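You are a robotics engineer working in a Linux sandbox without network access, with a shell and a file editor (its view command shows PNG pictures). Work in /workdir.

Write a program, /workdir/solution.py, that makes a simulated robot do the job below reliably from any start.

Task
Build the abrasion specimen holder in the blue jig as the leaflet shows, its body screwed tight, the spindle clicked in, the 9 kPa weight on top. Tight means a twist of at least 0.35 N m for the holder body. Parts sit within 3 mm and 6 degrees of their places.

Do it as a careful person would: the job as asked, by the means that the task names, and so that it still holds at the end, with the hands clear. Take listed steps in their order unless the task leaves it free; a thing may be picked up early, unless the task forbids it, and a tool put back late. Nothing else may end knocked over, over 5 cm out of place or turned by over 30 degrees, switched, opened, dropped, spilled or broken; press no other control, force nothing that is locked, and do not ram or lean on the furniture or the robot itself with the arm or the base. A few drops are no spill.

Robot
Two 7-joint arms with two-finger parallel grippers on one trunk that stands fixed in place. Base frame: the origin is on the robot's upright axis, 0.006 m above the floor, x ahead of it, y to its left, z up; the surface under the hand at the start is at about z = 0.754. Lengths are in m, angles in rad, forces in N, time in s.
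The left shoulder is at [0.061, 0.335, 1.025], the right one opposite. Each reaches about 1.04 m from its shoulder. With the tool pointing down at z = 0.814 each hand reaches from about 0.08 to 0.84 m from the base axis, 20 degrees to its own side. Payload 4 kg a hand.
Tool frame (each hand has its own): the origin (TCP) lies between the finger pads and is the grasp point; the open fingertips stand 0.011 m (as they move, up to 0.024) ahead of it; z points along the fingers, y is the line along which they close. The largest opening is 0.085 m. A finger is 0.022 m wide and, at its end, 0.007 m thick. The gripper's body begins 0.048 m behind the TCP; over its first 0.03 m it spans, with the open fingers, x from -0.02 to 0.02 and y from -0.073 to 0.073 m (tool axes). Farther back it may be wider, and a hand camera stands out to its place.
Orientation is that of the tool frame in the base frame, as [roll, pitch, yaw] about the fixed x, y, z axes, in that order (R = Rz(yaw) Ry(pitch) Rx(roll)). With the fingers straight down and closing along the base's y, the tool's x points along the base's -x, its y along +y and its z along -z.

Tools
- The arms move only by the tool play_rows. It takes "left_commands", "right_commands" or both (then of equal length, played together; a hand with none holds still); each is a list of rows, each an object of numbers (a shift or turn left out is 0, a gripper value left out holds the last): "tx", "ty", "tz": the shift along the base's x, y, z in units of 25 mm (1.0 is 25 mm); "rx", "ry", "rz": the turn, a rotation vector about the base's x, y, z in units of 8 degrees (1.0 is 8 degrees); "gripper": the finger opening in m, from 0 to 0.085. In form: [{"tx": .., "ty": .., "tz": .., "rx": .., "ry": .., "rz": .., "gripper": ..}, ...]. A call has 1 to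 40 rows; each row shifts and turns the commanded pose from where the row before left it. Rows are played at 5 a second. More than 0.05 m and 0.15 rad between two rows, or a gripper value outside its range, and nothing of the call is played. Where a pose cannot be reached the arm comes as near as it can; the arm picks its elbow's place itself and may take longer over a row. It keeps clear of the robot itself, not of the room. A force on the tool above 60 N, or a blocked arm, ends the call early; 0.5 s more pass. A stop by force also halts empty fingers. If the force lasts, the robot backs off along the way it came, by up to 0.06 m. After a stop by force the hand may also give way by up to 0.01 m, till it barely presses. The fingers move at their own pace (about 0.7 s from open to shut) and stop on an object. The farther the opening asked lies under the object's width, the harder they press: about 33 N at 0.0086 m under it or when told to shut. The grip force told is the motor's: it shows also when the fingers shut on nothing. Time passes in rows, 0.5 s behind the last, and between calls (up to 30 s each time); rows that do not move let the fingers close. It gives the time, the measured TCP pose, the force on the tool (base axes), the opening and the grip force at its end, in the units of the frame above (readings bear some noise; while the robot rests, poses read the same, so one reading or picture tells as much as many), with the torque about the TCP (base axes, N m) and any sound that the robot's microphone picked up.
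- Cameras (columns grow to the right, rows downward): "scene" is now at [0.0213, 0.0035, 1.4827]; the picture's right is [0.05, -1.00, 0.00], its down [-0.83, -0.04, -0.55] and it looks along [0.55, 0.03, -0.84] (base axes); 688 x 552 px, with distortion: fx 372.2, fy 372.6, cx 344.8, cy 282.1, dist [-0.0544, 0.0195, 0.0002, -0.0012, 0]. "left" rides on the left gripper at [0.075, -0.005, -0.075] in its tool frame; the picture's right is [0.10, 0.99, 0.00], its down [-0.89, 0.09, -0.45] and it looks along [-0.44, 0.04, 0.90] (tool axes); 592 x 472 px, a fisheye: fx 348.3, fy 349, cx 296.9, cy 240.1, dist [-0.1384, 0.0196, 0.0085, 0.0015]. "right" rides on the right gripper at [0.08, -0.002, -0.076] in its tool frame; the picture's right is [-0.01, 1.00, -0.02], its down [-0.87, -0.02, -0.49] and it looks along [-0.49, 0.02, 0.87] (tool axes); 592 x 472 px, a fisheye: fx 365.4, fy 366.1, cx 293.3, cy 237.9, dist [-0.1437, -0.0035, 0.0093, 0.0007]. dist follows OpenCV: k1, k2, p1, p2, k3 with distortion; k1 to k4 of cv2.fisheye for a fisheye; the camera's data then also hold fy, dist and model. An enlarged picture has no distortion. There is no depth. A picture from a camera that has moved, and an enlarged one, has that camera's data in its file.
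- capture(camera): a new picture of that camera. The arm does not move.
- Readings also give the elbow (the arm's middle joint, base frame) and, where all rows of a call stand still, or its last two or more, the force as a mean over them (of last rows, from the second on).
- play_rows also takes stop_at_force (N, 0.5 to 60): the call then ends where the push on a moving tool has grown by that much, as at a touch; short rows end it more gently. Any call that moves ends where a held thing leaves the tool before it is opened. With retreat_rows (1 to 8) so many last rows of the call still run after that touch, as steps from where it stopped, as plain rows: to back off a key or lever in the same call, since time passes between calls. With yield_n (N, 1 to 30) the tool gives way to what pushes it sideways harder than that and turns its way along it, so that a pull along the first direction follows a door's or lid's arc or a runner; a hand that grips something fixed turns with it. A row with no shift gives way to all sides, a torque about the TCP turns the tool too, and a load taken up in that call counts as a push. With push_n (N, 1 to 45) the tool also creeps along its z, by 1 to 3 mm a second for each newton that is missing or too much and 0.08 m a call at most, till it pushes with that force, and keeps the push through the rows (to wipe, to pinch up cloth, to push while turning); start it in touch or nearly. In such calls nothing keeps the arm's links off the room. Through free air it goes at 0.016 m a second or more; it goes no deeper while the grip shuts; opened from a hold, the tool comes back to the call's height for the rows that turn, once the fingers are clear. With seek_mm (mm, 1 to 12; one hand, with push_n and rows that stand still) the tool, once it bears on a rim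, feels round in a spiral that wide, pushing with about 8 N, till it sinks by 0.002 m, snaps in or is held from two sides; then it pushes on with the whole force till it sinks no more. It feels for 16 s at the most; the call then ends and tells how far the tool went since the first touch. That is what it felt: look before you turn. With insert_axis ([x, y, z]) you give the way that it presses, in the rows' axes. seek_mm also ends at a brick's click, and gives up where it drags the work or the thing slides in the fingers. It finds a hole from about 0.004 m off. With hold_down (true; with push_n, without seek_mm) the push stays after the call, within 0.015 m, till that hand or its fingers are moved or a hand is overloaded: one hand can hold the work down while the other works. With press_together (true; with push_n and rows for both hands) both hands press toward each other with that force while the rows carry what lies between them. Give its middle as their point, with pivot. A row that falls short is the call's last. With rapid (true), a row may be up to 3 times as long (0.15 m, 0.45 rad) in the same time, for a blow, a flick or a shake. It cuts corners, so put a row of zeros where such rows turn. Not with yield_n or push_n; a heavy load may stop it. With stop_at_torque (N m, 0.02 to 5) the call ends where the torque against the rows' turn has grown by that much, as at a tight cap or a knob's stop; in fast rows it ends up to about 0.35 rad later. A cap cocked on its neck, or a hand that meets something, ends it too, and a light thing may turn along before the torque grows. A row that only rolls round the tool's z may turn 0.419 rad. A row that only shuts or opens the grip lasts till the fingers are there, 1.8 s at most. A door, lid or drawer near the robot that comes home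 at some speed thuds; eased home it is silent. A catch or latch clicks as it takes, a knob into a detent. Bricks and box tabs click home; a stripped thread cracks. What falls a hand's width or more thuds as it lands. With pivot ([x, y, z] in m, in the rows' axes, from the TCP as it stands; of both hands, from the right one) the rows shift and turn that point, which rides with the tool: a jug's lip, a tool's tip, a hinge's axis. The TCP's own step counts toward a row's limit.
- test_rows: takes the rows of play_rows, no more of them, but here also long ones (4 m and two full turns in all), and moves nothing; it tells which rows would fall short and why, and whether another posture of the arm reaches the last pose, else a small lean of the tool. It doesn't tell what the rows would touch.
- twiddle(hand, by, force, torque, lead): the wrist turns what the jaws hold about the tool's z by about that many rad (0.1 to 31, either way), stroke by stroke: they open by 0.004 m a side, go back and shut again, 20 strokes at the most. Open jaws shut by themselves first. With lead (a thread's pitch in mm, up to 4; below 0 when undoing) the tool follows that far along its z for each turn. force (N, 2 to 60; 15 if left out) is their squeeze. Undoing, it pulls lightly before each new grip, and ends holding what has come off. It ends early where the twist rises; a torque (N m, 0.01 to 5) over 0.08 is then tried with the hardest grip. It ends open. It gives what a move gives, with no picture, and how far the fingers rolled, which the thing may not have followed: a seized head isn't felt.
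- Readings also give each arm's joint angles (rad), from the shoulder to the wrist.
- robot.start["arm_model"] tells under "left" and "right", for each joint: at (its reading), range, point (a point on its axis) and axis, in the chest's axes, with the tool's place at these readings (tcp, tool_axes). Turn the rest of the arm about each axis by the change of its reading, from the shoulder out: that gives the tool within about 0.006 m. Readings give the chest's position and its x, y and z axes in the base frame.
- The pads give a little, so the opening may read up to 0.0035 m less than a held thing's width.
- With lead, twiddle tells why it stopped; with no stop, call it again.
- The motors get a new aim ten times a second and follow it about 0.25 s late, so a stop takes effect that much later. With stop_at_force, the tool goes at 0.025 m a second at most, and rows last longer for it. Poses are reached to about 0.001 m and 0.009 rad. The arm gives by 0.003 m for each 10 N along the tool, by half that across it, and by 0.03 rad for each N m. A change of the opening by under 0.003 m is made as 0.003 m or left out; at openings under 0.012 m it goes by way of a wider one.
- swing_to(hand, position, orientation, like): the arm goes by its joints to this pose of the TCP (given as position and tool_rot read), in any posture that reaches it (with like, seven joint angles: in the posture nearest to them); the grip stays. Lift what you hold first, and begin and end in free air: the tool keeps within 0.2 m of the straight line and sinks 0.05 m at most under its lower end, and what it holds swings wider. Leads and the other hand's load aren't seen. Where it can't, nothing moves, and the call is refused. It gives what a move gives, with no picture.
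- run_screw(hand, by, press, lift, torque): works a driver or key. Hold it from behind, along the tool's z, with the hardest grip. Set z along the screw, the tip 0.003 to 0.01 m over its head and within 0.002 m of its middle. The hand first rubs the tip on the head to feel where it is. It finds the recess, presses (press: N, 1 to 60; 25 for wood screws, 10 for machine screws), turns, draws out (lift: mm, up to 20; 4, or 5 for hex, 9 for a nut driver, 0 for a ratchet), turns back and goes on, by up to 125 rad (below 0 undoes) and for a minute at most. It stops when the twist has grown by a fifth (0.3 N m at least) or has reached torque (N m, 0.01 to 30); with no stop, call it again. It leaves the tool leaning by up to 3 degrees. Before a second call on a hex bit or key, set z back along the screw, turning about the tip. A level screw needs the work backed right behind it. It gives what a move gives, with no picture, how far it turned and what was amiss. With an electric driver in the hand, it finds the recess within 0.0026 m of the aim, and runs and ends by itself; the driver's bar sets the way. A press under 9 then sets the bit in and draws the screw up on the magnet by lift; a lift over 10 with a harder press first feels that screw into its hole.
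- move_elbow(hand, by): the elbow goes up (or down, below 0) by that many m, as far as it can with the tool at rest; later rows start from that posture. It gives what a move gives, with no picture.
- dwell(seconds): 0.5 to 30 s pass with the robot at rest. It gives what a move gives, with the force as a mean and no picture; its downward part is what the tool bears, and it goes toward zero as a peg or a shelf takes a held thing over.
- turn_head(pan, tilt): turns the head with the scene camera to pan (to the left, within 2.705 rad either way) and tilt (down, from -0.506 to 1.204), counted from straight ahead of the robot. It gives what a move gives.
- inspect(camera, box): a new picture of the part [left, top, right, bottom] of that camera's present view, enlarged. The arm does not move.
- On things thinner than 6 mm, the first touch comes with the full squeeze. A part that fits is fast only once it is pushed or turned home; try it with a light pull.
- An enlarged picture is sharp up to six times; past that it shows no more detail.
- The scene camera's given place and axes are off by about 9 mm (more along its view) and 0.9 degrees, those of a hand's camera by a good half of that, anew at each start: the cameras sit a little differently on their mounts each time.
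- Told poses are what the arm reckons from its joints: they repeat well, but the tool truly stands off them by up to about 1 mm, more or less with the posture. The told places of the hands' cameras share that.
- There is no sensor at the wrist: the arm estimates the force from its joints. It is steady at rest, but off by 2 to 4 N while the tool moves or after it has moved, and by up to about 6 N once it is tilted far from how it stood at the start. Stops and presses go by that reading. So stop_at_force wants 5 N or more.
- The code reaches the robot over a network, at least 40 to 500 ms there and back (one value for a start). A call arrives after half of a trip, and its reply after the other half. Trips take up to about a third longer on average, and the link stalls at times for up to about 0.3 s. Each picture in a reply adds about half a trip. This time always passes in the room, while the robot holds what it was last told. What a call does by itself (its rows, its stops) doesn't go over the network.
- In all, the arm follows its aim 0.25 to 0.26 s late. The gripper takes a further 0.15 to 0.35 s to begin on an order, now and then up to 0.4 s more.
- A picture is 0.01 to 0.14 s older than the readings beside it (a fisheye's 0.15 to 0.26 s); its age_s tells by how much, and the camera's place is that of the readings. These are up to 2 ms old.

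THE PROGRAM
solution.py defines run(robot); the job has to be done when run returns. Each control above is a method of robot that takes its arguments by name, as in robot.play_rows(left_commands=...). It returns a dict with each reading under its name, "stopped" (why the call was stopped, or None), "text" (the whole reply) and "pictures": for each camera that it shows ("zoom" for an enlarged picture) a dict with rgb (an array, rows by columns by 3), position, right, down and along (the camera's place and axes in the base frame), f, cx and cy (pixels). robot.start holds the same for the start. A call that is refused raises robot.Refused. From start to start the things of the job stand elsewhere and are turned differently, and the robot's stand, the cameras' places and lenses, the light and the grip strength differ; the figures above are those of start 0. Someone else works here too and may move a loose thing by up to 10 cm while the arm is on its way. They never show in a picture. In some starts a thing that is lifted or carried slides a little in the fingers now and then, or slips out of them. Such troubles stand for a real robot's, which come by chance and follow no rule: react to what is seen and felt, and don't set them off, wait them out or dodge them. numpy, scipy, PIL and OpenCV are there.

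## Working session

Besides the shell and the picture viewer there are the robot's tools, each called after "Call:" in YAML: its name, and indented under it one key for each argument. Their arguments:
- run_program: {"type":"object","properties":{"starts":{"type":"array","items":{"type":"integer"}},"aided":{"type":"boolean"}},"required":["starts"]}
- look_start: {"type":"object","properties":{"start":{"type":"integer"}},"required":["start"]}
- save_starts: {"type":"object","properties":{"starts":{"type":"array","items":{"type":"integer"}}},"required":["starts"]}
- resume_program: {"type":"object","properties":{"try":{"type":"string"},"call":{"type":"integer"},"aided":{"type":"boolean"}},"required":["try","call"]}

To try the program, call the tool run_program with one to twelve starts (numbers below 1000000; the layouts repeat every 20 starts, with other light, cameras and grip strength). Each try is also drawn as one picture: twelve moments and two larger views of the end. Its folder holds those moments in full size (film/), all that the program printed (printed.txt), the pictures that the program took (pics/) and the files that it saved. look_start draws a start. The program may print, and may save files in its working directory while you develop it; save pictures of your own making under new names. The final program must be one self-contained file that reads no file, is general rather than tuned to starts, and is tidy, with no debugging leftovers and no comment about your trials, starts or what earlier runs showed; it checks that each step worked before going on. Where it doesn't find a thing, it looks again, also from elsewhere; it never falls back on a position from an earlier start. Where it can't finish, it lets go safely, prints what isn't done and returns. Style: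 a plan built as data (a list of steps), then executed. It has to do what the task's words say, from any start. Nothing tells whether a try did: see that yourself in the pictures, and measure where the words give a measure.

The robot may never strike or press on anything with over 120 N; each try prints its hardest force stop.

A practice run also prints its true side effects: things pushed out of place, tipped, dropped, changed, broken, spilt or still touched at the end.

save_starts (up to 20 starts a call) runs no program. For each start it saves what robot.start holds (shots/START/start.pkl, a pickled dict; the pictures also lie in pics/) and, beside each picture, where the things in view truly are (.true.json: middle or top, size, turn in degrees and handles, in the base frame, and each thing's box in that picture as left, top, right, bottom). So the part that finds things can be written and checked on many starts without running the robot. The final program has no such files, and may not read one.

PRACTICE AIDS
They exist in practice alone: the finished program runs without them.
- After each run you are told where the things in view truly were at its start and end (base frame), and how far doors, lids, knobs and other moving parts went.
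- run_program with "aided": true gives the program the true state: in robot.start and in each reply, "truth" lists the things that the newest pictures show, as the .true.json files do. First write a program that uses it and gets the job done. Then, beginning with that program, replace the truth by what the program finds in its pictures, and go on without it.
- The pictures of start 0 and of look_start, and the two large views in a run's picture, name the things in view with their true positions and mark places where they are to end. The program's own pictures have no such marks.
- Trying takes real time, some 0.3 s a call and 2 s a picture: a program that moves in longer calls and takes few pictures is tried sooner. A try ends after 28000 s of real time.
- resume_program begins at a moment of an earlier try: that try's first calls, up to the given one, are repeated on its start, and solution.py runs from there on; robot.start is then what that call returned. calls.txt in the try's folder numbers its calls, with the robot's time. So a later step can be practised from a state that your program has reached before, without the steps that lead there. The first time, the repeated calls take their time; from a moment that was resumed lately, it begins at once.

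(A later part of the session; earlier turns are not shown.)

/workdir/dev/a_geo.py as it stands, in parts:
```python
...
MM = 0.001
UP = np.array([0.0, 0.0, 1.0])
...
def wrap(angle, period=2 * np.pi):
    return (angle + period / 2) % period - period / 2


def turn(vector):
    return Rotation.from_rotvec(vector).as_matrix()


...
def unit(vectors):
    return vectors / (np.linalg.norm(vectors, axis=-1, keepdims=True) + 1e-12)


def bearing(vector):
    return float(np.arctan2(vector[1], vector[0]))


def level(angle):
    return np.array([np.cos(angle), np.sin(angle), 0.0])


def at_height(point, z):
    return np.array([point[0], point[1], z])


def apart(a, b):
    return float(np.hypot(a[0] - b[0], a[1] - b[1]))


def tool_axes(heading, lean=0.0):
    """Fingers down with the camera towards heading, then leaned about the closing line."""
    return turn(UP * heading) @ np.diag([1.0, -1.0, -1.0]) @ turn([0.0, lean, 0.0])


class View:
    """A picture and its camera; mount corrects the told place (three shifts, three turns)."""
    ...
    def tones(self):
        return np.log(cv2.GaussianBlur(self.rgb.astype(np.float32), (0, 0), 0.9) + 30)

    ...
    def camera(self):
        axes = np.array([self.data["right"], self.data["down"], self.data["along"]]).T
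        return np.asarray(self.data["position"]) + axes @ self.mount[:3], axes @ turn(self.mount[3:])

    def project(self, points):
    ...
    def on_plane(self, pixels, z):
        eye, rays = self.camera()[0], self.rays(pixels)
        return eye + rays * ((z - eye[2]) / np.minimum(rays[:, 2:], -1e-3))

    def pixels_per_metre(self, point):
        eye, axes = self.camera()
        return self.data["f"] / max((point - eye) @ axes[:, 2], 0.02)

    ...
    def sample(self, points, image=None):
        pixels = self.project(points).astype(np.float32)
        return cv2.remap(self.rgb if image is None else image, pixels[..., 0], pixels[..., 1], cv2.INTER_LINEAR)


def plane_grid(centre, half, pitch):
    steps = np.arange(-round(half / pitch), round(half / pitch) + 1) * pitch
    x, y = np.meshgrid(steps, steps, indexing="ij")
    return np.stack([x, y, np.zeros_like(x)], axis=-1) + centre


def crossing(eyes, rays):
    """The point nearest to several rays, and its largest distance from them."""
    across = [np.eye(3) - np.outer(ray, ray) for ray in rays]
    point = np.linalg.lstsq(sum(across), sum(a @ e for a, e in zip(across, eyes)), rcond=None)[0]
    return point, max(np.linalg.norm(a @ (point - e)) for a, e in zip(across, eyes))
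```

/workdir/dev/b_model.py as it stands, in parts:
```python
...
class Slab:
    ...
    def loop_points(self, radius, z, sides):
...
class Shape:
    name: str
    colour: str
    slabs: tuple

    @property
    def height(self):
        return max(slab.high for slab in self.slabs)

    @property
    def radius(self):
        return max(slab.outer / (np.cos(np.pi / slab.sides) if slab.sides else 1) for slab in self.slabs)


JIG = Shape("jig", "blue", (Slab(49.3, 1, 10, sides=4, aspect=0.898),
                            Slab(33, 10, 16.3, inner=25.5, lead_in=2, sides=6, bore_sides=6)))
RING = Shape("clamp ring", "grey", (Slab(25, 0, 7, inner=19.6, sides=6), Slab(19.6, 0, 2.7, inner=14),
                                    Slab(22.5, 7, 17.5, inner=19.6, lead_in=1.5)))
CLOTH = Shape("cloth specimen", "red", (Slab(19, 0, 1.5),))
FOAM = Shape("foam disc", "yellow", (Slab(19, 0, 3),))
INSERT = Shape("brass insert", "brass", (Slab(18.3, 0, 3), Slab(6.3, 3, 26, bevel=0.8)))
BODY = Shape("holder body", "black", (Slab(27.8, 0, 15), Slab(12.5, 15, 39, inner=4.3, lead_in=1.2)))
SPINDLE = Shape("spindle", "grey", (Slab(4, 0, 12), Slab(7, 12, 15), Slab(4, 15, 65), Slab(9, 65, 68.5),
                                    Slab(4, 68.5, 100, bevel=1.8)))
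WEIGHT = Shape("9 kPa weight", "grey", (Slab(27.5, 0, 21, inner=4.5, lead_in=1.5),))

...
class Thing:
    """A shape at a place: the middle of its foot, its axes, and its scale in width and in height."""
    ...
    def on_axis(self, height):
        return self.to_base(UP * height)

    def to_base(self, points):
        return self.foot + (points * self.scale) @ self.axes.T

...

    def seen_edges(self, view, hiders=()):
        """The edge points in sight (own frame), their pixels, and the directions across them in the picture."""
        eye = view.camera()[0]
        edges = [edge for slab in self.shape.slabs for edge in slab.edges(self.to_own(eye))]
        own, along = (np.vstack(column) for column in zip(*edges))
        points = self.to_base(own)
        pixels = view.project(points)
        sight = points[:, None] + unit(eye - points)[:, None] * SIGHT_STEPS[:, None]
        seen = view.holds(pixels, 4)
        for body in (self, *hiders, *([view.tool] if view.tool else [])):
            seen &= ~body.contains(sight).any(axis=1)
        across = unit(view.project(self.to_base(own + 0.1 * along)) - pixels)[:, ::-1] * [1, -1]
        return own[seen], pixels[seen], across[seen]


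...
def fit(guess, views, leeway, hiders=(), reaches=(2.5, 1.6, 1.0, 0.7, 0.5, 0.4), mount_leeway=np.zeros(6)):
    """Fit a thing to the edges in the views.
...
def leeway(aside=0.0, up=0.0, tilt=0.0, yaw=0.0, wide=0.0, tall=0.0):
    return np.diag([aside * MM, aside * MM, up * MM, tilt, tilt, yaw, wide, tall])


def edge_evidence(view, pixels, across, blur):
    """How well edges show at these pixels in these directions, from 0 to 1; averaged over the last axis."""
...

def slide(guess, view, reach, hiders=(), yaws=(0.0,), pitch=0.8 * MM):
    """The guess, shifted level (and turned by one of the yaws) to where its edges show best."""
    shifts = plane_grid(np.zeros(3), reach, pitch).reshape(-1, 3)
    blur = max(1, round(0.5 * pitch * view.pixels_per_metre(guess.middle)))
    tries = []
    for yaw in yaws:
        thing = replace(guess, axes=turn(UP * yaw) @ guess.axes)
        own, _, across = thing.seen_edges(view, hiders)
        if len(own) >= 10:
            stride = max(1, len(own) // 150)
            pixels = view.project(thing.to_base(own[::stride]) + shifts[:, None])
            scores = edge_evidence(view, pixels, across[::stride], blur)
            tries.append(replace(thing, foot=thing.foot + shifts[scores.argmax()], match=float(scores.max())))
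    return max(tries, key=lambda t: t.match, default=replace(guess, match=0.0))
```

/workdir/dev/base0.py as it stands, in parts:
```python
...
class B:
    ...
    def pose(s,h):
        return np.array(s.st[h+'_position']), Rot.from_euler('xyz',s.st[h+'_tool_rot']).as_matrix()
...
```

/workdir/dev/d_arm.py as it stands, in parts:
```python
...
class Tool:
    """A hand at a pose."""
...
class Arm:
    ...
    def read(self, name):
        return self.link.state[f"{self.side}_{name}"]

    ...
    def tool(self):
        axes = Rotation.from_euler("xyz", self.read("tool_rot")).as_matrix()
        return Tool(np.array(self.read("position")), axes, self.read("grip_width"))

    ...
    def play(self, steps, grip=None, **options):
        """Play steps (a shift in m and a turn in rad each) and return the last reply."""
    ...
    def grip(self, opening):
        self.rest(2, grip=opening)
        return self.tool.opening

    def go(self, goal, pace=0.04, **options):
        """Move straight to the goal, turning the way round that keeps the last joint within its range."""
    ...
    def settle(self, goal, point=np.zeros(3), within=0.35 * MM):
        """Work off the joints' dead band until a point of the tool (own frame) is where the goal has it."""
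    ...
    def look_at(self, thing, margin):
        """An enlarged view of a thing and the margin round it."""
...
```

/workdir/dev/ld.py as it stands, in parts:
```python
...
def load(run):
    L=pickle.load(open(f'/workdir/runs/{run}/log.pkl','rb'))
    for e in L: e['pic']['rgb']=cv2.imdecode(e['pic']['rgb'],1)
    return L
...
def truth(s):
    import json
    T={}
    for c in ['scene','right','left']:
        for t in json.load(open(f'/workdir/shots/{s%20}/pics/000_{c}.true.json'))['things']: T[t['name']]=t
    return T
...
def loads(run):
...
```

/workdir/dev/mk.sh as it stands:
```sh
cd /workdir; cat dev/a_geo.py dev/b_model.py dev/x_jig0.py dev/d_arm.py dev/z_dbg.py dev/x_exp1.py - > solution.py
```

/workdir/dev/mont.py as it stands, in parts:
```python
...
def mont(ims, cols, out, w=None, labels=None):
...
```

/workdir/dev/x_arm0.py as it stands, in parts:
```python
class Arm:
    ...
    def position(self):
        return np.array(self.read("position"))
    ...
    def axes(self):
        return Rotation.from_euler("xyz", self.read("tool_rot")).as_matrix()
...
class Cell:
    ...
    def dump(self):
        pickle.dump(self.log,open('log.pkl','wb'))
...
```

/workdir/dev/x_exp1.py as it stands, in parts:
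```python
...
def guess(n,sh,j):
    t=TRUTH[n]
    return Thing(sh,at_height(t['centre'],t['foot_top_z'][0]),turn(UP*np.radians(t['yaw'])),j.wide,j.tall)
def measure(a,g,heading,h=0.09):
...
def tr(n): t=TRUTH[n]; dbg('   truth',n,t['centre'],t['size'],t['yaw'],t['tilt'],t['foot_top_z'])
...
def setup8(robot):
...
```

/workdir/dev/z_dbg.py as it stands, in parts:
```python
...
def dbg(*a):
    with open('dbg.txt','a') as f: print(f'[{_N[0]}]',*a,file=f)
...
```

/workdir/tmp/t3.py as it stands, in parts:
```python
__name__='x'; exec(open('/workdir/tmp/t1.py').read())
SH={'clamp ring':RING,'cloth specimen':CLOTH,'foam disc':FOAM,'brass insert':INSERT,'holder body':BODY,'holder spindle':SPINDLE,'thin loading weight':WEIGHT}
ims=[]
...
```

View /workdir/tmp/a.png

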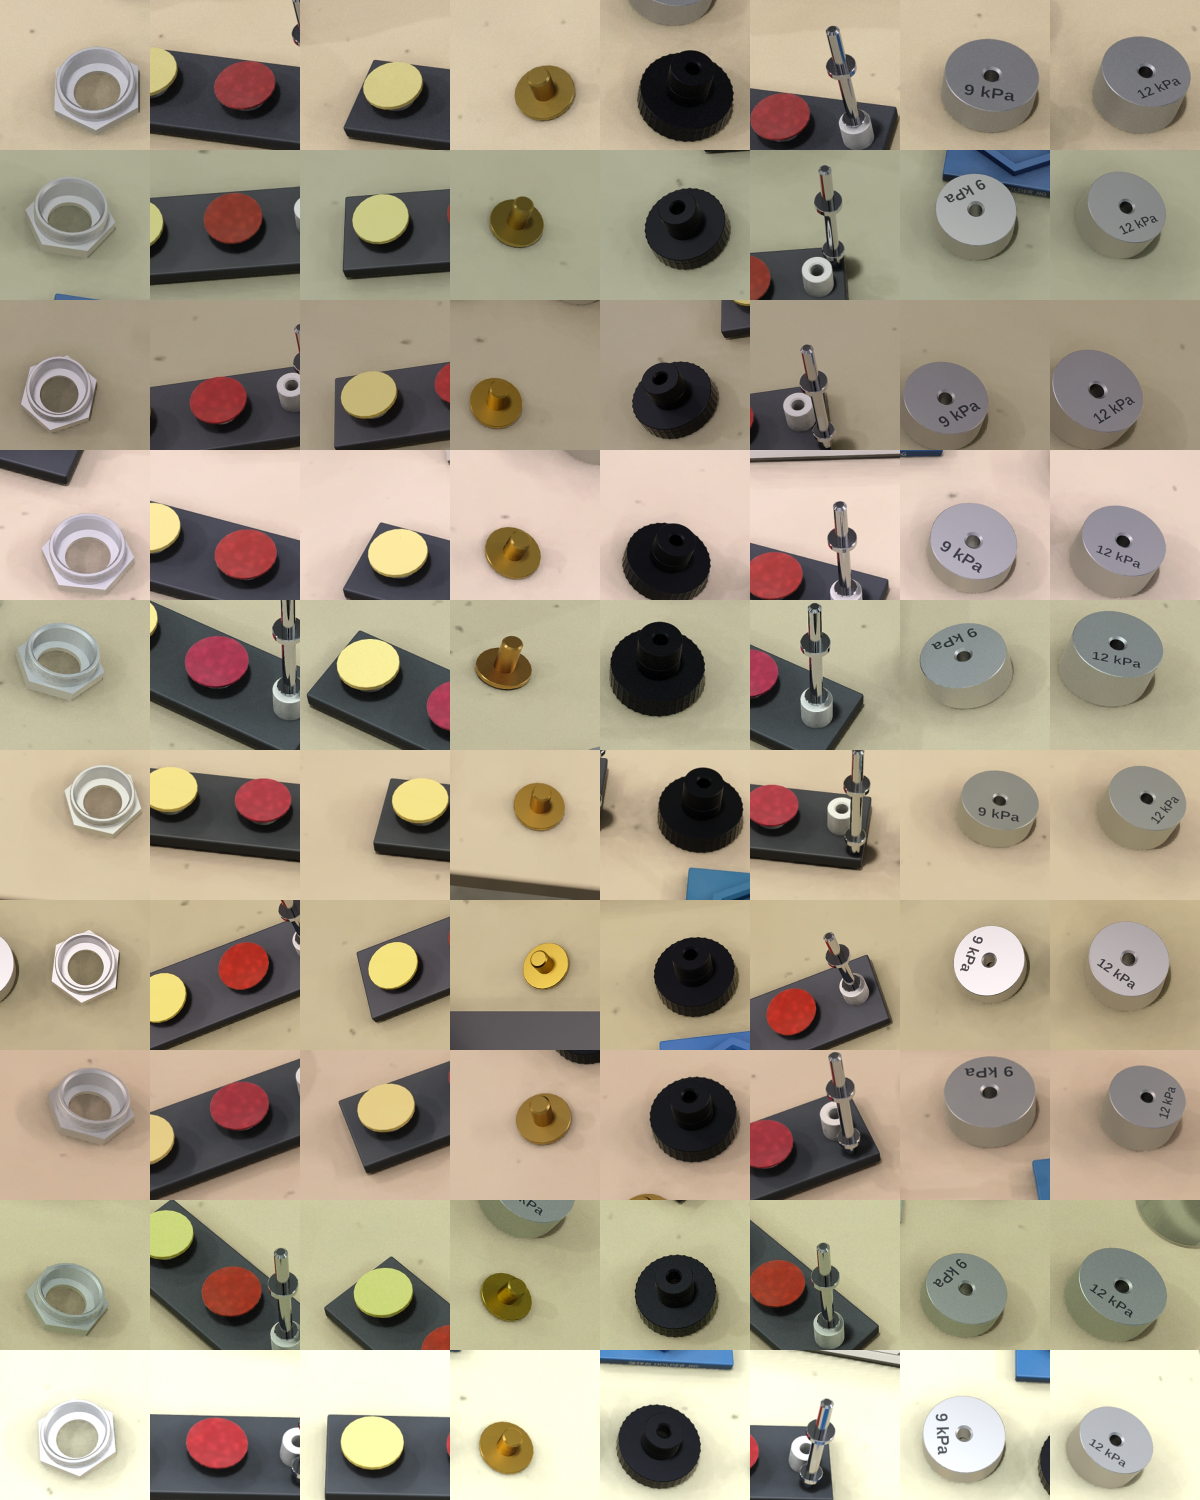

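```bash
cd /workdir && cat > dev/c_find.py <<'EOF'
# ---------------------------------------------------------------- finding things

MOUNT_LEEWAY = np.array([4 * MM] * 3 + [0.008] * 3)


def blue_outlines(view):
    red, green, blue = np.moveaxis(view.tones, -1, 0)
    mask = ((blue > red + 0.22) & (blue > green - 0.05)).astype(np.uint8)
    outlines = cv2.findContours(mask, cv2.RETR_EXTERNAL, cv2.CHAIN_APPROX_NONE)[0]
    return [outline[:, 0] for outline in outlines if cv2.contourArea(outline) > 150]


def plate_of(view, outline, z):
    """The jig that an outline at this height would be, and how unlike the jig's plate the outline is."""
    flat = view.on_plane(outline, z)[:, :2].astype(np.float32)
    centre, sides, angle = cv2.minAreaRect(flat)
    short, long = np.sort(sides) + 1e-6
    unlike = abs(np.log(long / 0.1)) + abs(np.log(short / 0.09)) + 2 * (1 - cv2.contourArea(flat) / (long * short))
    yaw = np.radians(angle) + (np.pi / 2 if sides[1] > sides[0] else 0)
    return Thing(JIG, at_height(centre, z - 8 * MM), turn(UP * yaw), 1.0, 1.0), unlike


def spot_jig(views):
    """Rough places for the jig, likeliest first: blue patches that two views agree to be such a plate."""
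    found = []
    for pair in itertools.combinations(views, 2):
        for outlines in itertools.product(*map(blue_outlines, pair)):
            rays = [unit(view.rays(outline).mean(axis=0)) for view, outline in zip(pair, outlines)]
            point, miss = crossing([view.camera()[0] for view in pair], rays)
            if miss < 0.035 and 0.45 < point[2] < 1.0:
                plates = sorted((plate_of(*seen, point[2]) for seen in zip(pair, outlines)), key=lambda p: p[1])
                found.append((plates[0][1] + plates[1][1] + 10 * miss, plates[0][0]))
    return [jig for unlike, jig in sorted(found, key=lambda f: f[0]) if unlike < 2.0]


def jig_in(view, rough):
    """The jig as a single view shows it, near a rough place."""
    yaws = [quarter + off for quarter in (0, np.pi / 2) for off in (-0.1, 0, 0.1)]
    tries = [slide(replace(rough, wide=rough.wide * size), view, 0.035, yaws=yaws, pitch=2 * MM)
             for size in (0.88, 0.94, 1.0, 1.06, 1.12)]
    return fit(best(tries), [view], leeway(aside=3, yaw=0.05, wide=0.03), reaches=(4, 2.5, 1.6, 1.0, 0.7))


def align(view, jig):
    """Correct a camera's mount so that it sees the jig where the jig is."""
    seen = jig_in(view, jig)
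    if seen.match > 0.35:
        view.mount[:3] += (jig.foot - seen.foot) @ view.camera()[1]
        fit(jig, [view], leeway(), reaches=(4, 2.5, 1.6, 1.0, 0.7), mount_leeway=2 * MOUNT_LEEWAY)


def best(things):
    return max(things, key=lambda thing: thing.match)


EOF
cat > dev/env.py <<'EOF'
for f in ('ld','a_geo','b_model','c_find','d_arm'): exec(compile(open(f'/workdir/dev/{f}.py').read(),f,'exec'))
import time,glob
NAMES={'clamp ring':RING,'cloth specimen':CLOTH,'foam disc':FOAM,'brass insert':INSERT,'holder body':BODY,'holder spindle':SPINDLE,'thin loading weight':WEIGHT}
def survey_data(s):
    run=glob.glob(f'/workdir/runs/01[23]_start{s}')[0].split('/')[-1]
    L=loads(run); T=pickle.load(open(f'/workdir/runs/{run}/truth.pkl','rb'))
    M={c:np.zeros(6) for c in('scene','left','right')}
    V=[View(e['pic'],M[e['cam']]) for e in L]
    return V,T,M
EOF
cat > tmp/t2.py <<'EOF'
exec(open('/workdir/dev/env.py').read())
out={}
for s in range(20,30):
    V,T,M=survey_data(s); t0=time.time()
    J=spot_jig(V[:3]); t1=time.time()
    seen=[jig_in(v,J[0]) for v in V[3:6]]
    p,miss=crossing([v.camera()[0] for v in V[3:6]],[unit(j.foot-v.camera()[0]) for j,v in zip(seen,V[3:6])])
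    z=T['clamp ring']['foot_top_z'][0]
    print(s,len(J),'dz %.1f miss %.1f'%((p[2]-z)*1000,miss*1000),[(round(j.match,2),round(j.wide,3),round(j.yaw,3)) for j in seen],'%.1f %.1f'%(t1-t0,time.time()-t1))
    w=T['thin loading weight']['size'][0]/0.0563; tl=T['holder spindle']['size'][2]/0.1
    jig=replace(seen[0],foot=at_height(p,z),wide=np.mean([j.wide*(v.camera()[0][2]-z)/(v.camera()[0][2]-j.foot[2]) for j,v in zip(seen,V[3:6])]),tall=tl)
    for v in V[3:6]: align(v,jig)
    out[s]=(M,(jig.foot,jig.axes,jig.wide,jig.tall))
    line=''
    for (n,sh),v in zip(NAMES.items(),V[12:]):
        t=T[n]; g=Thing(sh,at_height(t['centre'],t['foot_top_z'][0]),turn(UP*np.radians(t['yaw'])),jig.wide,jig.tall)
        f=fit(slide(g,v,0.02),[v],leeway(2,0,0,0.1,0.01,0.03),reaches=(2.5,1.6,1,0.7))
        line+=' %s %.2f (%.0f,%.0f)'%(n.split()[-1],f.match,*((f.foot-g.foot)[:2]*1000))
    print('  ',round(jig.wide,3),round(w,3),line)
pickle.dump(out,open('/workdir/tmp/al.pkl','wb'))
EOF
python tmp/t2.py | sed 's/np.float64//g'
```

```text
20 3 dz 4.5 miss 8.2 [(0.72, (1.07), 1.743), (0.69, (1.067), 1.747), (0.62, (1.062), 1.741)] 0.1 1.8
   1.065 1.048  ring 0.84 (-4,-8) specimen 0.90 (-2,-8) disc 0.94 (-2,-8) insert 0.64 (-3,-7) body 0.80 (-3,-9) spindle 0.72 (-2,-8) weight 0.88 (-4,-10)
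21 6 dz 3.0 miss 4.9 [(0.84, (0.973), 1.392), (0.57, (0.977), 1.386), (0.5, (0.965), 1.39)] 0.0 1.7
   0.965 0.959  ring 0.85 (1,3) specimen 0.89 (-2,1) disc 0.95 (-3,1) insert 0.70 (3,1) body 0.83 (-3,0) spindle 0.70 (-1,2) weight 0.85 (-1,-0)
22 4 dz -7.9 miss 11.3 [(0.67, (1.003), 1.39), (0.52, (1.045), 1.353), (0.57, (1.064), 1.396)] 0.0 1.8
   0.986 0.995  ring 0.88 (-2,12) specimen 0.90 (-3,10) disc 0.94 (-2,10) insert 0.75 (-4,13) body 0.79 (-1,11) spindle 0.64 (-3,10) weight 0.84 (-7,14)
23 5 dz -8.3 miss 11.9 [(0.75, (1.027), 1.581), (0.43, (1.046), 1.579), (0.67, (1.093), 1.578)] 0.0 1.9
   1.015 1.03  ring 0.84 (-2,-2) specimen 0.90 (-4,-6) disc 0.94 (-4,-8) insert 0.72 (-3,6) body 0.82 (-6,5) spindle 0.72 (-6,-4) weight 0.89 (-3,3)
24 3 dz -4.9 miss 10.9 [(0.75, (1.068), 1.686), (0.54, (1.057), 1.675), (0.63, (1.045), 1.671)] 0.0 1.8
   1.026 1.012  ring 0.85 (6,5) specimen 0.90 (2,3) disc 0.95 (1,4) insert 0.76 (8,6) body 0.83 (4,3) spindle 0.72 (3,3) weight 0.84 (-0,3)
25 3 dz -2.6 miss 13.1 [(0.82, (0.951), 1.449), (0.7, (0.961), 1.467), (0.76, (0.965), 1.471)] 0.0 1.7
   0.933 0.924  ring 0.82 (6,-8) specimen 0.91 (8,-12) disc 0.97 (8,-13) insert 0.72 (5,-6) body 0.84 (5,-12) spindle 0.71 (5,-12) weight 0.86 (1,-10)
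26 3 dz 0.9 miss 9.1 [(0.88, (0.938), 1.698), (0.83, (0.952), 1.696), (0.71, (0.965), 1.702)] 0.0 1.8
   0.938 0.924  ring 0.91 (-5,-5) specimen 0.90 (-5,-4) disc 0.95 (-5,-4) insert 0.76 (-4,-4) body 0.83 (-5,-5) spindle 0.71 (-4,-4) weight 0.88 (-5,-5)
27 3 dz 2.8 miss 8.8 [(0.83, (1.0), 1.716), (0.48, (0.911), 1.728), (0.75, (0.96), 1.724)] 0.1 1.8
   0.97 0.977  ring 0.85 (3,-3) specimen 0.87 (3,-5) disc 0.94 (3,-5) insert 0.70 (5,-5) body 0.83 (4,-5) spindle 0.77 (2,-5) weight 0.83 (2,-4)
28 3 dz -0.3 miss 13.0 [(0.81, (0.979), 1.402), (0.6, (1.0), 1.415), (0.71, (1.011), 1.414)] 0.1 1.8
   0.976 0.977  ring 0.76 (-5,4) specimen 0.89 (-0,2) disc 0.95 (-0,1) insert 0.72 (-4,8) body 0.87 (-0,4) spindle 0.75 (-3,3) weight 0.88 (-4,6)
29 3 dz -5.2 miss 9.2 [(0.88, (1.028), 1.516), (0.73, (1.068), 1.545), (0.46, (1.058), 1.545)] 0.1 1.8
   1.017 1.012  ring 0.85 (1,1) specimen 0.84 (-4,-1) disc 0.94 (-2,-1) insert 0.68 (-5,6) body 0.85 (-4,4) spindle 0.70 (-6,-0) weight 0.86 (-2,3)
```

```bash
cd /workdir && cat >> dev/env.py <<'EOF'
def aligned(s):
    V,T,M=survey_data(s); m,j=pickle.load(open('/workdir/tmp/al.pkl','rb'))[s]
    for c in M: M[c][:]=m[c]
    return V,T,Thing(JIG,*j)
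def true_thing(T,n,jig):
    t=T[n]; return Thing(NAMES.get(n,WEIGHT),at_height(t['centre'],t['foot_top_z'][0]),turn(UP*np.radians(t['yaw'])),jig.wide,jig.tall)
EOF
cat > tmp/t3.py <<'EOF'
exec(open('/workdir/dev/env.py').read())
def feat(d): return '%5.2f %5.2f %5.2f'%(d[0]-d[1],d[1]-d[2],d.mean())
for s in range(20,30):
    V,T,jig=aligned(s)
    circ=np.array([level(a) for a in np.arange(48)*np.pi/24])
    tt=[np.median(v.sample((jig.foot+0.08*circ)[None],v.tones)[0],axis=0) for v in V[:6]]
    print(s,'table',' |'.join(feat(t) for t in (tt[0],*tt[3:])))
    line=[]
    for n,v in zip(NAMES,V[12:]):
        f=fit(slide(true_thing(T,n,jig),v,0.02),[v],leeway(2,0,0,0.1,0.01,0.03),reaches=(2.5,1.6,1,0.7))
        P=f.to_base(np.vstack([sl.loop_points((2*sl.outer+sl.inner)/3,sl.high,0)[0] for sl in f.shape.slabs]))
        line.append(feat(np.median(v.sample(P[None],v.tones)[0],axis=0)-tt[3]))
    print('   ',' |'.join(line))
EOF
python tmp/t3.py
```

```text
20 table  0.07  0.13  5.37 | 0.07  0.14  5.37 | 0.06  0.13  5.43 | 0.09  0.14  5.27
    -0.07 -0.17 -0.00 | 0.58 -0.15 -0.62 |-0.03  0.19 -0.02 | 0.08  0.39 -0.59 |-0.08 -0.20 -1.55 |-0.07 -0.17 -0.79 |-0.07 -0.17 -0.38
21 table -0.00  0.13  5.27 |-0.00  0.13  5.27 | 0.03  0.16  5.28 | 0.01  0.16  5.22
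    -0.01 -0.12 -0.00 | 0.61  0.02 -0.63 | 0.01  0.21  0.06 | 0.11  0.43 -0.80 |-0.01 -0.19 -1.07 |-0.02 -0.15 -0.80 |-0.01 -0.12  0.00
22 table  0.06  0.12  5.16 | 0.07  0.12  5.19 | 0.11  0.14  5.25 | 0.04  0.11  5.21
    -0.03 -0.15  0.17 | 0.74 -0.13 -0.52 | 0.01  0.21  0.07 | 0.15  0.55 -0.56 |-0.04 -0.22 -0.98 |-0.01 -0.15 -0.66 |-0.03 -0.15 -0.18
23 table  0.09  0.06  5.49 | 0.09  0.06  5.50 | 0.09  0.05  5.38 | 0.10  0.07  5.40
    -0.06 -0.12 -0.01 | 0.67 -0.07 -0.68 |-0.02  0.26 -0.01 | 0.09  0.52 -0.79 |-0.08 -0.15 -1.59 |-0.06 -0.15 -0.76 |-0.06 -0.12 -0.19
24 table  0.02  0.14  5.28 | 0.03  0.15  5.33 | 0.04  0.14  5.29 | 0.02  0.15  5.25
    -0.07 -0.14 -0.03 | 0.75 -0.36 -0.48 | 0.01  0.22  0.16 | 0.19  0.33 -0.82 |-0.04 -0.19 -1.45 |-0.07 -0.16 -0.80 |-0.07 -0.14 -0.16
25 table  0.07  0.15  5.42 | 0.07  0.15  5.43 | 0.08  0.15  5.38 | 0.10  0.16  5.44
    -0.06 -0.11  0.07 | 0.69 -0.22 -0.58 |-0.00  0.27  0.01 | 0.14  0.49 -0.58 |-0.08 -0.18 -1.56 |-0.07 -0.13 -0.66 |-0.06 -0.09 -0.32
26 table  0.07  0.19  5.34 | 0.07  0.19  5.33 | 0.04  0.18  5.18 | 0.10  0.22  5.30
    -0.04 -0.19  0.25 | 0.89 -0.02 -0.67 |-0.00  0.30  0.08 | 0.09  0.52 -0.11 |-0.05 -0.26 -1.35 |-0.02 -0.17 -0.86 |-0.04 -0.19  0.27
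27 table  0.11  0.12  5.39 | 0.11  0.12  5.39 | 0.15  0.08  5.51 | 0.11  0.06  5.49
    -0.06 -0.11 -0.17 | 0.67 -0.20 -0.64 |-0.01  0.22 -0.01 | 0.10  0.42 -0.53 |-0.12 -0.18 -1.36 |-0.08 -0.12 -0.77 |-0.07 -0.11 -0.30
28 table  0.01  0.20  5.35 | 0.01  0.20  5.36 | 0.01  0.19  5.33 | 0.03  0.22  5.35
    -0.07 -0.14 -0.15 | 0.74  0.05 -0.70 |-0.05  0.27 -0.03 | 0.09  0.68 -0.84 |-0.07 -0.23 -1.15 |-0.07 -0.17 -0.79 |-0.07 -0.14 -0.25
29 table  0.00  0.10  5.62 |-0.00  0.07  5.63 | 0.01  0.13  5.52 |-0.03  0.08  5.53
    -0.00 -0.07  0.01 | 0.85 -0.13 -0.71 | 0.00  0.25 -0.08 | 0.18  0.61 -0.76 |-0.03 -0.15 -1.37 |-0.04 -0.10 -0.86 |-0.02 -0.09 -0.01
```

```bash
cd /workdir && python - <<'EOF'
s=open('dev/b_model.py').read()
s=s.replace('''    name: str
    colour: str
    slabs: tuple
''','''    """A part: the bounds of its colour (red over green, green over blue, lightness) and its layers."""
    name: str
    colour: tuple
    slabs: tuple
''')
s=s.replace('JIG = Shape("jig", "blue",','''BLUE = ((-1.2, -0.1), (-0.05, 0.8), (3.8, 5.5))
RED = ((0.3, 1.4), (-0.5, 0.45), (3.9, 5.5))
YELLOW = ((-0.15, 0.22), (0.2, 0.7), (4.4, 5.7))
BRASS = ((0.0, 0.4), (0.28, 1.3), (4.0, 5.6))
BLACK = ((-0.15, 0.15), (-0.22, 0.15), (3.3, 4.6))
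STEEL = ((-0.15, 0.15), (-0.18, 0.2), (4.5, 5.7))
CHROME = ((-0.2, 0.2), (-0.2, 0.22), (3.9, 5.7))

JIG = Shape("jig", BLUE,''')
s=s.replace('"clamp ring", "grey"','"clamp ring", STEEL').replace('"red"','RED').replace('"yellow"','YELLOW').replace('"brass",','BRASS,').replace('"black"','BLACK').replace('"spindle", "grey"','"spindle", CHROME').replace('weight", "grey"','weight", STEEL')
s=s.replace('''    def seen_edges(self''','''    def shows_its_colour(self, view):
        skin = self.to_base(np.vstack([slab.loop_points((2 * slab.outer + slab.inner) / 3, slab.high, 0)[0]
                                       for slab in self.shape.slabs]))
        red, green, blue = np.median(view.sample(skin[None], view.tones)[0], axis=0)
        hues = (red - green, green - blue, (red + green + blue) / 3)
        return all(low < hue < high for hue, (low, high) in zip(hues, self.shape.colour))

    def seen_edges(self''')
a=s.index('def slide(')
s=s[:a]+'''def slide(guess, view, reach, hiders=(), yaws=(0.0,), pitch=0.8 * MM):
    """The guess, shifted level (and turned by one of the yaws) to where its edges show best."""
    blur = max(1, round(0.5 * pitch * view.pixels_per_metre(guess.middle)))
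    tries = [replace(guess, match=0.0)]
    for yaw in yaws:
        thing = replace(guess, axes=turn(UP * yaw) @ guess.axes)
        own, _, across = thing.seen_edges(view, hiders)
        if len(own) < 10:
            continue
        shifts = plane_grid(np.zeros(3), reach, pitch).reshape(-1, 3)
        for count in (25, 200):
            some = np.linspace(0, len(own) - 1, count).astype(int)
            scores = edge_evidence(view, view.project(thing.to_base(own[some]) + shifts[:, None]), across[some], blur)
            shifts = shifts[np.argsort(-scores)[:100]]
        tries.append(replace(thing, foot=thing.foot + shifts[0], match=float(scores.max())))
    return best(tries)


def best(things):
    return max(things, key=lambda thing: thing.match)


'''
open('dev/b_model.py','w').write(s)
s=open('dev/c_find.py').read()
s=s[:s.index('def best(')]
open('dev/c_find.py','w').write(s)
EOF
cat > tmp/t4.py <<'EOF'
exec(open('/workdir/dev/env.py').read())
def search(pose,views,yaws):
    out=[]
    for x in np.arange(0.17,0.92,0.1):
        for y in np.arange(-0.55,0.6,0.1):
            g=replace(pose,foot=np.array([x,y,pose.foot[2]]))
            v=min(views,key=lambda v: np.abs((v.project(g.middle)/v.rgb.shape[1::-1])-0.5).max())
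            out.append((slide(g,v,0.05,yaws=yaws,pitch=1.5*MM),v))
    out.sort(key=lambda o:-o[0].match)
    return out
for s in range(20,30):
    V,T,jig=aligned(s); line=''; t0=time.time()
    for n,sh in NAMES.items():
        g=true_thing(T,n,jig)
        C=search(replace(g,axes=np.eye(3)),V[6:12],(0,))
        C=[(c,v) for c,v in C if c.shows_its_colour(v)][:8]
        F=[fit(slide(c,v,0.005,yaws=np.arange(4)*np.pi/12 if sh is RING else (0,)),[v],leeway(2,0,0,0.1,0.01,0.04),reaches=(2.5,1.6,1,0.7)) for c,v in C]
        ok=[apart(f.foot,g.foot)<0.02 for f in F]
        line+=' | %s r%d %.2f/%.2f'%(n.split()[-1][:4],ok.index(True) if any(ok) else -1,max([f.match for f,o in zip(F,ok) if o],default=0),max([f.match for f,o in zip(F,ok) if not o],default=0))
    print(s,line,'%.0fs'%(time.time()-t0))
EOF
python tmp/t4.py
```

```text
20  | ring r0 0.52/0.25 | spec r0 0.72/0.00 | disc r-1 0.00/0.41 | inse r0 0.56/0.00 | body r0 0.51/0.27 | spin r0 0.48/0.33 | weig r0 0.57/0.49 8s
21  | ring r0 0.66/0.26 | spec r0 0.73/0.00 | disc r0 0.62/0.27 | inse r0 0.53/0.00 | body r0 0.63/0.18 | spin r0 0.36/0.31 | weig r0 0.57/0.40 7s
22  | ring r0 0.41/0.26 | spec r0 0.70/0.00 | disc r1 0.63/0.27 | inse r0 0.53/0.00 | body r0 0.61/0.25 | spin r0 0.33/0.23 | weig r0 0.55/0.37 7s
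23  | ring r0 0.64/0.21 | spec r0 0.73/0.00 | disc r-1 0.00/0.33 | inse r0 0.54/0.00 | body r0 0.53/0.17 | spin r0 0.44/0.29 | weig r0 0.57/0.41 7s
24  | ring r0 0.66/0.26 | spec r0 0.77/0.00 | disc r0 0.69/0.00 | inse r0 0.59/0.29 | body r0 0.61/0.25 | spin r0 0.53/0.38 | weig r0 0.60/0.31 7s
25  | ring r0 0.54/0.26 | spec r-1 0.00/0.00 | disc r1 0.69/0.43 | inse r0 0.53/0.10 | body r0 0.63/0.26 | spin r0 0.45/0.27 | weig r0 0.54/0.30 7s
26  | ring r0 0.49/0.33 | spec r0 0.88/0.23 | disc r0 0.76/0.26 | inse r0 0.53/0.22 | body r0 0.57/0.25 | spin r0 0.43/0.35 | weig r0 0.64/0.28 8s
27  | ring r0 0.63/0.27 | spec r0 0.76/0.00 | disc r1 0.68/0.48 | inse r0 0.48/0.14 | body r0 0.58/0.21 | spin r0 0.51/0.27 | weig r0 0.58/0.35 7s
28  | ring r0 0.49/0.25 | spec r0 0.85/0.00 | disc r0 0.70/0.27 | inse r0 0.54/0.00 | body r0 0.62/0.21 | spin r0 0.35/0.33 | weig r0 0.56/0.37 8s
29  | ring r0 0.48/0.31 | spec r-1 0.00/0.38 | disc r-1 0.00/0.36 | inse r0 0.53/0.13 | body r0 0.64/0.20 | spin r0 0.41/0.31 | weig r0 0.58/0.30 8s
```

```bash
cd /workdir && cat > tmp/t5.py <<'EOF'
exec(open('/workdir/dev/env.py').read())
def bare(view,jig):
    circ=np.array([level(a) for a in np.arange(48)*np.pi/24])
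    P=np.vstack([jig.foot+r*circ for r in (0.08,0.11,0.14)])
    table=np.median(view.sample(P[None],view.tones)[0],axis=0)
    r,g,b=np.moveaxis(cv2.blur(view.tones,(3,3))-table,-1,0)
    odd=(abs(r-g)>0.07)|(g-b<-0.07)|(g-b>0.12)|(g<-0.6)|(g>0.25)
    light=view.tones.mean(axis=-1)
    sharp=abs(light-cv2.GaussianBlur(light,(0,0),2.0))
    noise=np.median(view.sample(P[None],sharp)); noise=np.median(sharp[~odd])
    odd|=sharp>max(5*noise,0.006)
    odd=ndimage.binary_dilation(odd,iterations=2)
    lab,n=ndimage.label(odd,np.ones((3,3))); odd&=(np.bincount(lab.ravel())>90)[lab]
    core=~ndimage.binary_dilation(odd,iterations=3)
    lab,n=ndimage.label(core); cnt=np.bincount(lab.ravel()); cnt[0]=0
    return ndimage.binary_dilation((cnt>0.25*cnt.max())[lab],iterations=3),noise
ims=[]
for s in (22,23,29):
    V,T,jig=aligned(s)
    for v in V[:3]:
        m,no=bare(v,jig); print(s,no)
        im=v.rgb[...,::-1].copy(); im[m]=im[m]*[0.6,1,0.6]; ims.append(im)
mont(ims,3,'/workdir/tmp/a.png',520)
EOF
python tmp/t5.py
```

```text
22 0.0036320686
22 0.0021243095
22 0.004896641
23 0.0043315887
23 0.0021476746
23 0.0055589676
29 0.005101204
29 0.0036859512
29 0.004589081
```

View /workdir/tmp/a.png

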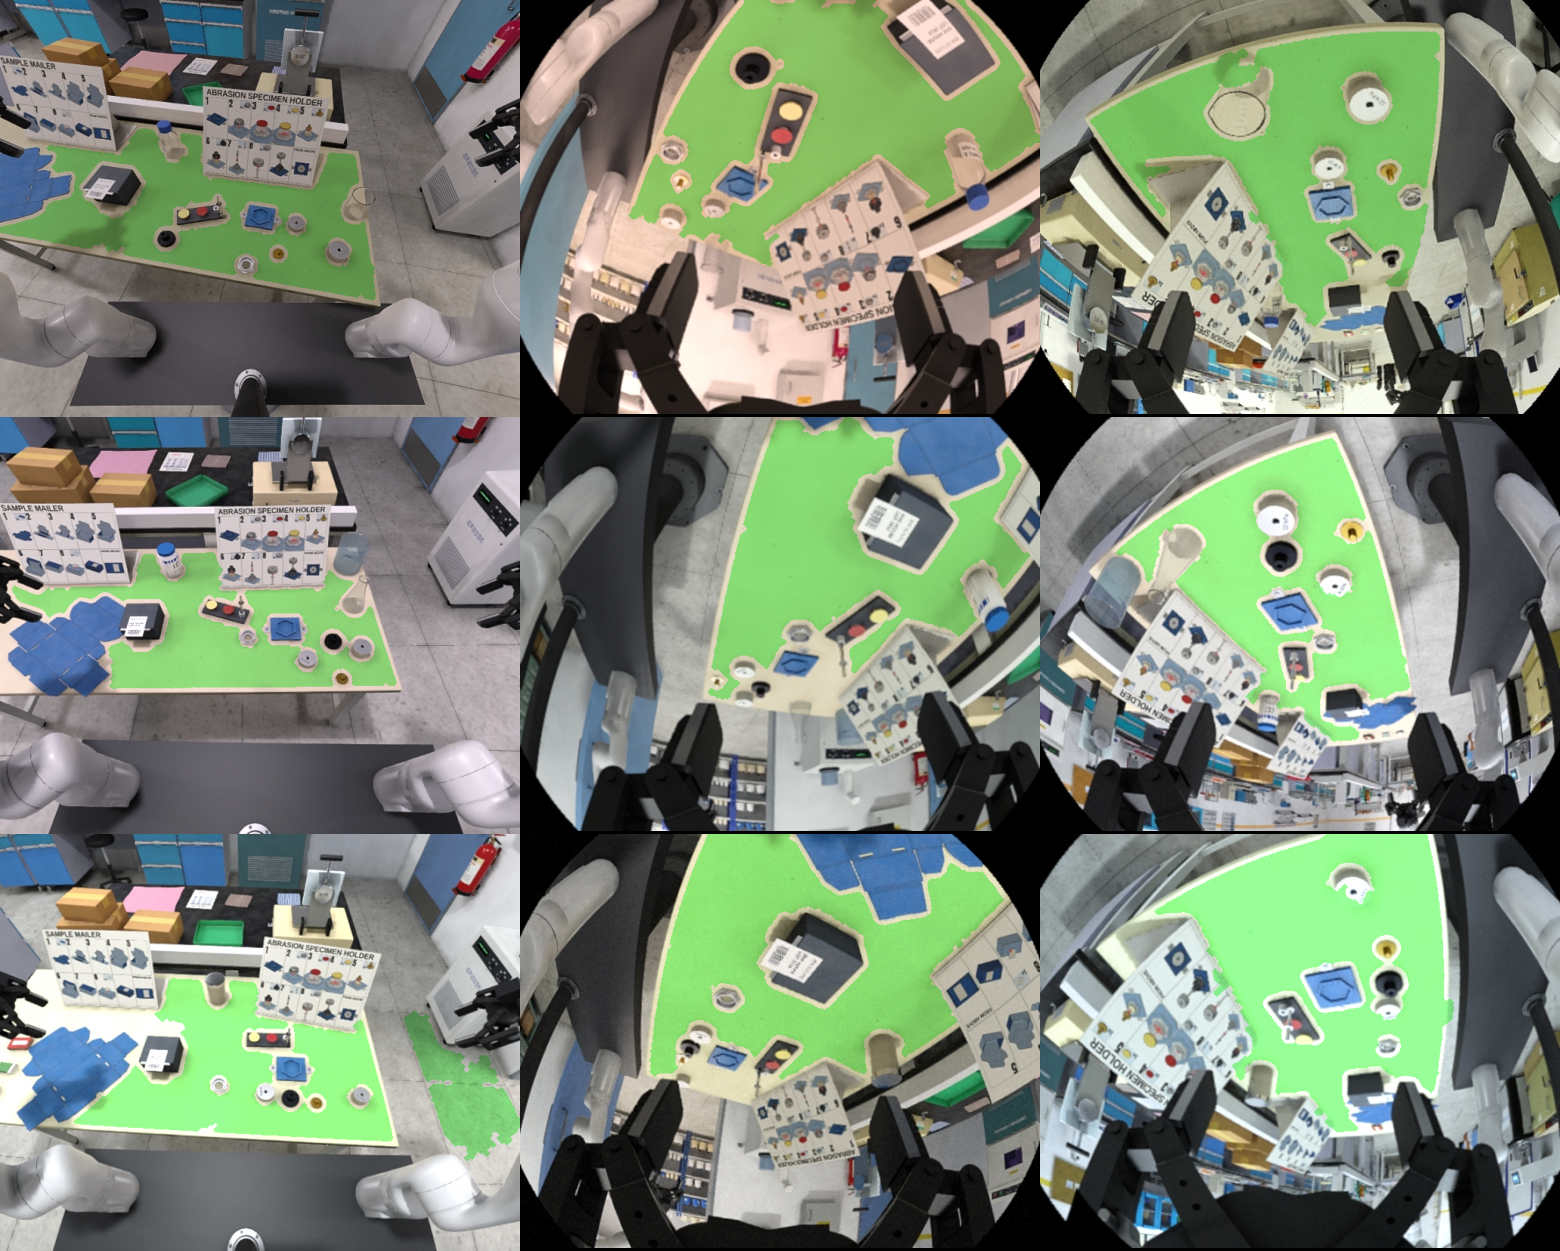

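```bash
cd /workdir
sh dev/mk.sh <<'EOF'
def run(robot):
    link,A,a,j=setup8(robot)
    ring=Thing(RING,j.on_axis(10)+[0,0.0006,0],j.axes,j.wide,j.tall)
    n='holder body'; w=0.056*j.wide
    def st(tag): dbg(tag,'t=%.1f'%link.state['t'],a.tool.position,'hd %.2f'%bearing(a.tool.axes[:,0]),a.tool.opening,a.read('grasp_force'),a.read('contact_force'),a.read('ft_torque'))
    def roll(by,pace,drop=0,**k):
        c=int(np.ceil(abs(by)/pace)); return a.play([np.r_[0,0,0,0,0,by/c]]*c+[np.zeros(6)],**k)
    st('start'); p=a.tool.position.copy(); az=bearing(p-a.shoulder)
    a.grip(w+0.012)
    for i in range(10):
        goal=Tool(p-UP*0.0005*i,tool_axes(az+0.2))
        roll(wrap(az+0.2-bearing(a.tool.axes[:,0])),0.4); a.go(goal); a.settle(goal)
        a.grip(w-0.003); st('gripped')
        r=roll(-2.6,0.35,stop_at_torque=0.2); st('turned')
        if r['stopped']: break
        a.grip(w+0.012)
    a.look_at(ring,0.03); tr(n); tr('clamp ring')
    for tq in (0.5,0.5,0.8,1.2,2.0):
        a.grip(w+0.012); roll(wrap(az+0.2-bearing(a.tool.axes[:,0])),0.4); a.go(goal); a.settle(goal)
        a.grip(w-0.01); st('gripped')
        r=roll(-0.8,0.05,stop_at_torque=tq); st('turned %g'%tq)
        a.look_at(ring,0.03); tr(n); tr('clamp ring')
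EOF
```

```text
(no output)
```

Call:
resume_program:
  try: "009_start8"
  call: 172
  aided: true

```text
start 8: the program ran to its end; ended at 333 s after 68 calls; force stops 0; side effects: wh body is still touched; picture: runs/013_start8/film.png
truly, at the start (base frame, m): clamp ring middle [0.503, -0.249, 0.801], turned 51.0 degrees; cloth specimen middle [0.481, 0.074, 0.816], turned -133.0 degrees; foam disc middle [0.524, 0.12, 0.817], turned -133.0 degrees; brass insert middle [0.275, -0.328, 0.805], turned -91.0 degrees; thin loading weight middle [0.385, -0.227, 0.802], turned 133.0 degrees; holder body middle [0.34, 0.044, 0.811], turned 18.0 degrees; holder spindle middle [0.448, 0.038, 0.857], turned -133.0 degrees; disc stand middle [0.489, 0.082, 0.807], turned -133.0 degrees; lab bottle middle [0.438, -0.436, 0.866], turned 33.0 degrees; thick loading weight middle [0.355, -0.356, 0.807], turned -132.0 degrees; label middle [0.52, 0.395, 0.87], turned -99.0 degrees; label feeder middle [0.564, 0.388, 0.831], turned -99.0 degrees; leaflet middle [0.762, -0.114, 0.93], turned -109.0 degrees
truly, at the end (base frame, m): clamp ring middle [0.47, -0.125, 0.81], turned 18.0 degrees; thin loading weight middle [0.385, -0.227, 0.802], turned 133.0 degrees; holder body middle [0.47, -0.125, 0.834], turned -121.0 degrees; holder spindle middle [0.448, 0.038, 0.857], turned -133.0 degrees; disc stand middle [0.489, 0.082, 0.807], turned -133.0 degrees; thick loading weight middle [0.355, -0.356, 0.807], turned -132.0 degrees; leaflet middle [0.762, -0.114, 0.93], turned -109.0 degrees; lab bottle middle [0.438, -0.436, 0.866], turned 33.0 degrees; label middle [0.52, 0.395, 0.87], turned -99.0 degrees; label feeder middle [0.564, 0.388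, 0.831], turned -99.0 degrees; blue mailer right front ear middle [0.449, 0.618, 0.794], turned to -0.0 degrees (shut 90.0, open 0.0); blue mailer right inner wall middle [0.558, 0.582, 0.794], turned to 0.0 degrees (shut 90.0, open 0.0); blue mailer right wall top middle [0.544, 0.613, 0.794], turned to 0.0 degrees (shut 90.0, open 0.0); blue mailer right outer wall middle [0.53, 0.644, 0.794], turned to -0.0 degrees (shut 90.0, open 0.0); blue mailer front wall middle [0.399, 0.725, 0.794], turned to 0.0 degrees (shut 90.0, open 0.0)
truly, parts that move: blue mailer right front ear turns from 90 (shut) to 0 (open) degrees: -0 at the start, -0 to -0 on the way, -0 at the end; blue mailer right inner wall turns from 90 (shut) to 0 (open) degrees: 0 at the start, 0 to 0 on the way, 0 at the end; blue mailer right wall top turns from 90 (shut) to 0 (open) degrees: 0 at the start, 0 to 0 on the way, 0 at the end; blue mailer right outer wall turns from 90 (shut) to 0 (open) degrees: -0 at the start, -0 to -0 on the way, -0 at the end; blue mailer front wall turns from 90 (shut) to 0 (open) degrees: 0 at the start, 0 to 0 on the way, 0 at the end
```

```bash
cd /workdir && cat $(ls -d runs/*_start8 | tail -1)/dbg.txt | cut -c1-220
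```

```text
[1] start t=240.7 [ 0.4704 -0.1248  0.8398] hd 2.00 0.0548 30.0 [-0.9, 0.0, 0.0] [-0.24, 0.02, 0.06]
[5] gripped t=247.2 [ 0.4704 -0.1246  0.8397] hd 0.68 0.0548 19.1 [-0.4, 0.0, 0.0] [0.01, -0.03, -0.02]
[6] turned t=249.8 [ 0.4701 -0.1246  0.8398] hd -1.93 0.0548 18.4 [-0.9, -3.0, 0.6] [-0.12, -0.01, -0.05]
[18] gripped t=265.0 [ 0.4706 -0.1247  0.8394] hd 0.67 0.0544 18.7 [-0.4, 0.0, 0.6] [-0.15, -0.08, -0.12]
[19] t=267 play_rows {'stop_at_torque': 0.2} STOP ['stopped in row 5 (right hand): the torque grew by the amount asked']
[19] turned t=267.3 [ 0.4708 -0.1254  0.8394] hd -0.67 0.0544 18.4 [0.8, -0.2, -0.4] [0.16, 0.03, 0.09]
[20]    truth holder body [0.47, -0.125, 0.835] [0.055, 0.053, 0.038] 107.0 0 [0.816, 0.853]
[20]    truth clamp ring [0.47, -0.125, 0.81] [0.049, 0.056, 0.017] 21.0 0 [0.802, 0.819]
[25] gripped t=274.5 [ 0.4704 -0.1248  0.8395] hd 0.67 0.0544 29.3 [-0.5, -0.3, -0.7] [-0.11, -0.14, -0.03]
[26] turned 0.5 t=278.7 [ 0.4709 -0.1252  0.8393] hd -0.13 0.0544 28.7 [0.4, -1.0, -1.1] [0.05, -0.27, 0.05]
[27]    truth holder body [0.47, -0.125, 0.834] [0.055, 0.053, 0.038] 61.0 0 [0.815, 0.853]
[27]    truth clamp ring [0.47, -0.125, 0.81] [0.049, 0.056, 0.017] 18.0 0 [0.802, 0.819]
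[35] gripped t=288.5 [ 0.4705 -0.125   0.8393] hd 0.67 0.0536 26.8 [1.0, 0.1, -0.2] [-0.12, -0.11, 0.0]
[36] turned 0.5 t=292.5 [ 0.4707 -0.1255  0.8392] hd -0.13 0.0536 26.8 [1.6, -2.0, -0.8] [0.1, -0.16, 0.0]
[37]    truth holder body [0.47, -0.125, 0.834] [0.055, 0.053, 0.038] 16.0 0 [0.815, 0.853]
[37]    truth clamp ring [0.47, -0.125, 0.81] [0.049, 0.056, 0.017] 19.0 0 [0.802, 0.819]
[45] gripped t=302.5 [ 0.4702 -0.1249  0.8394] hd 0.67 0.054 27.2 [-0.6, -1.0, -0.3] [0.03, -0.2, -0.2]
[46] turned 0.8 t=306.6 [ 0.4705 -0.1249  0.8392] hd -0.13 0.054 27.9 [-0.5, -2.2, 0.2] [-0.14, -0.1, 0.11]
[47]    truth holder body [0.47, -0.125, 0.834] [0.055, 0.053, 0.038] -29.0 0 [0.815, 0.853]
[47]    truth clamp ring [0.47, -0.125, 0.81] [0.049, 0.056, 0.017] 20.0 0 [0.802, 0.819]
[58] gripped t=319.6 [ 0.47   -0.1253  0.8393] hd 0.68 0.0544 30.7 [-1.2, 0.2, -0.6] [0.03, -0.09, 0.09]
[59] turned 1.2 t=323.6 [ 0.4699 -0.1252  0.8393] hd -0.12 0.0544 30.7 [-4.0, -0.8, -0.3] [0.05, -0.08, -0.03]
[60]    truth holder body [0.47, -0.125, 0.834] [0.055, 0.053, 0.038] -75.0 0 [0.815, 0.853]
[60]    truth clamp ring [0.47, -0.125, 0.81] [0.049, 0.056, 0.017] 18.0 0 [0.802, 0.819]
[64] gripped t=329.2 [ 0.4704 -0.1251  0.8392] hd 0.67 0.0548 29.9 [0.1, -0.5, -0.4] [0.05, -0.02, -0.06]
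[65] turned 2 t=333.2 [ 0.4705 -0.1254  0.839 ] hd -0.13 0.0548 29.7 [-0.4, -0.4, -0.7] [-0.07, 0.07, 0.12]
[66]    truth holder body [0.47, -0.125, 0.834] [0.055, 0.053, 0.038] -121.0 0 [0.815, 0.852]
[66]    truth clamp ring [0.47, -0.125, 0.81] [0.049, 0.056, 0.017] 18.0 0 [0.802, 0.819]
```

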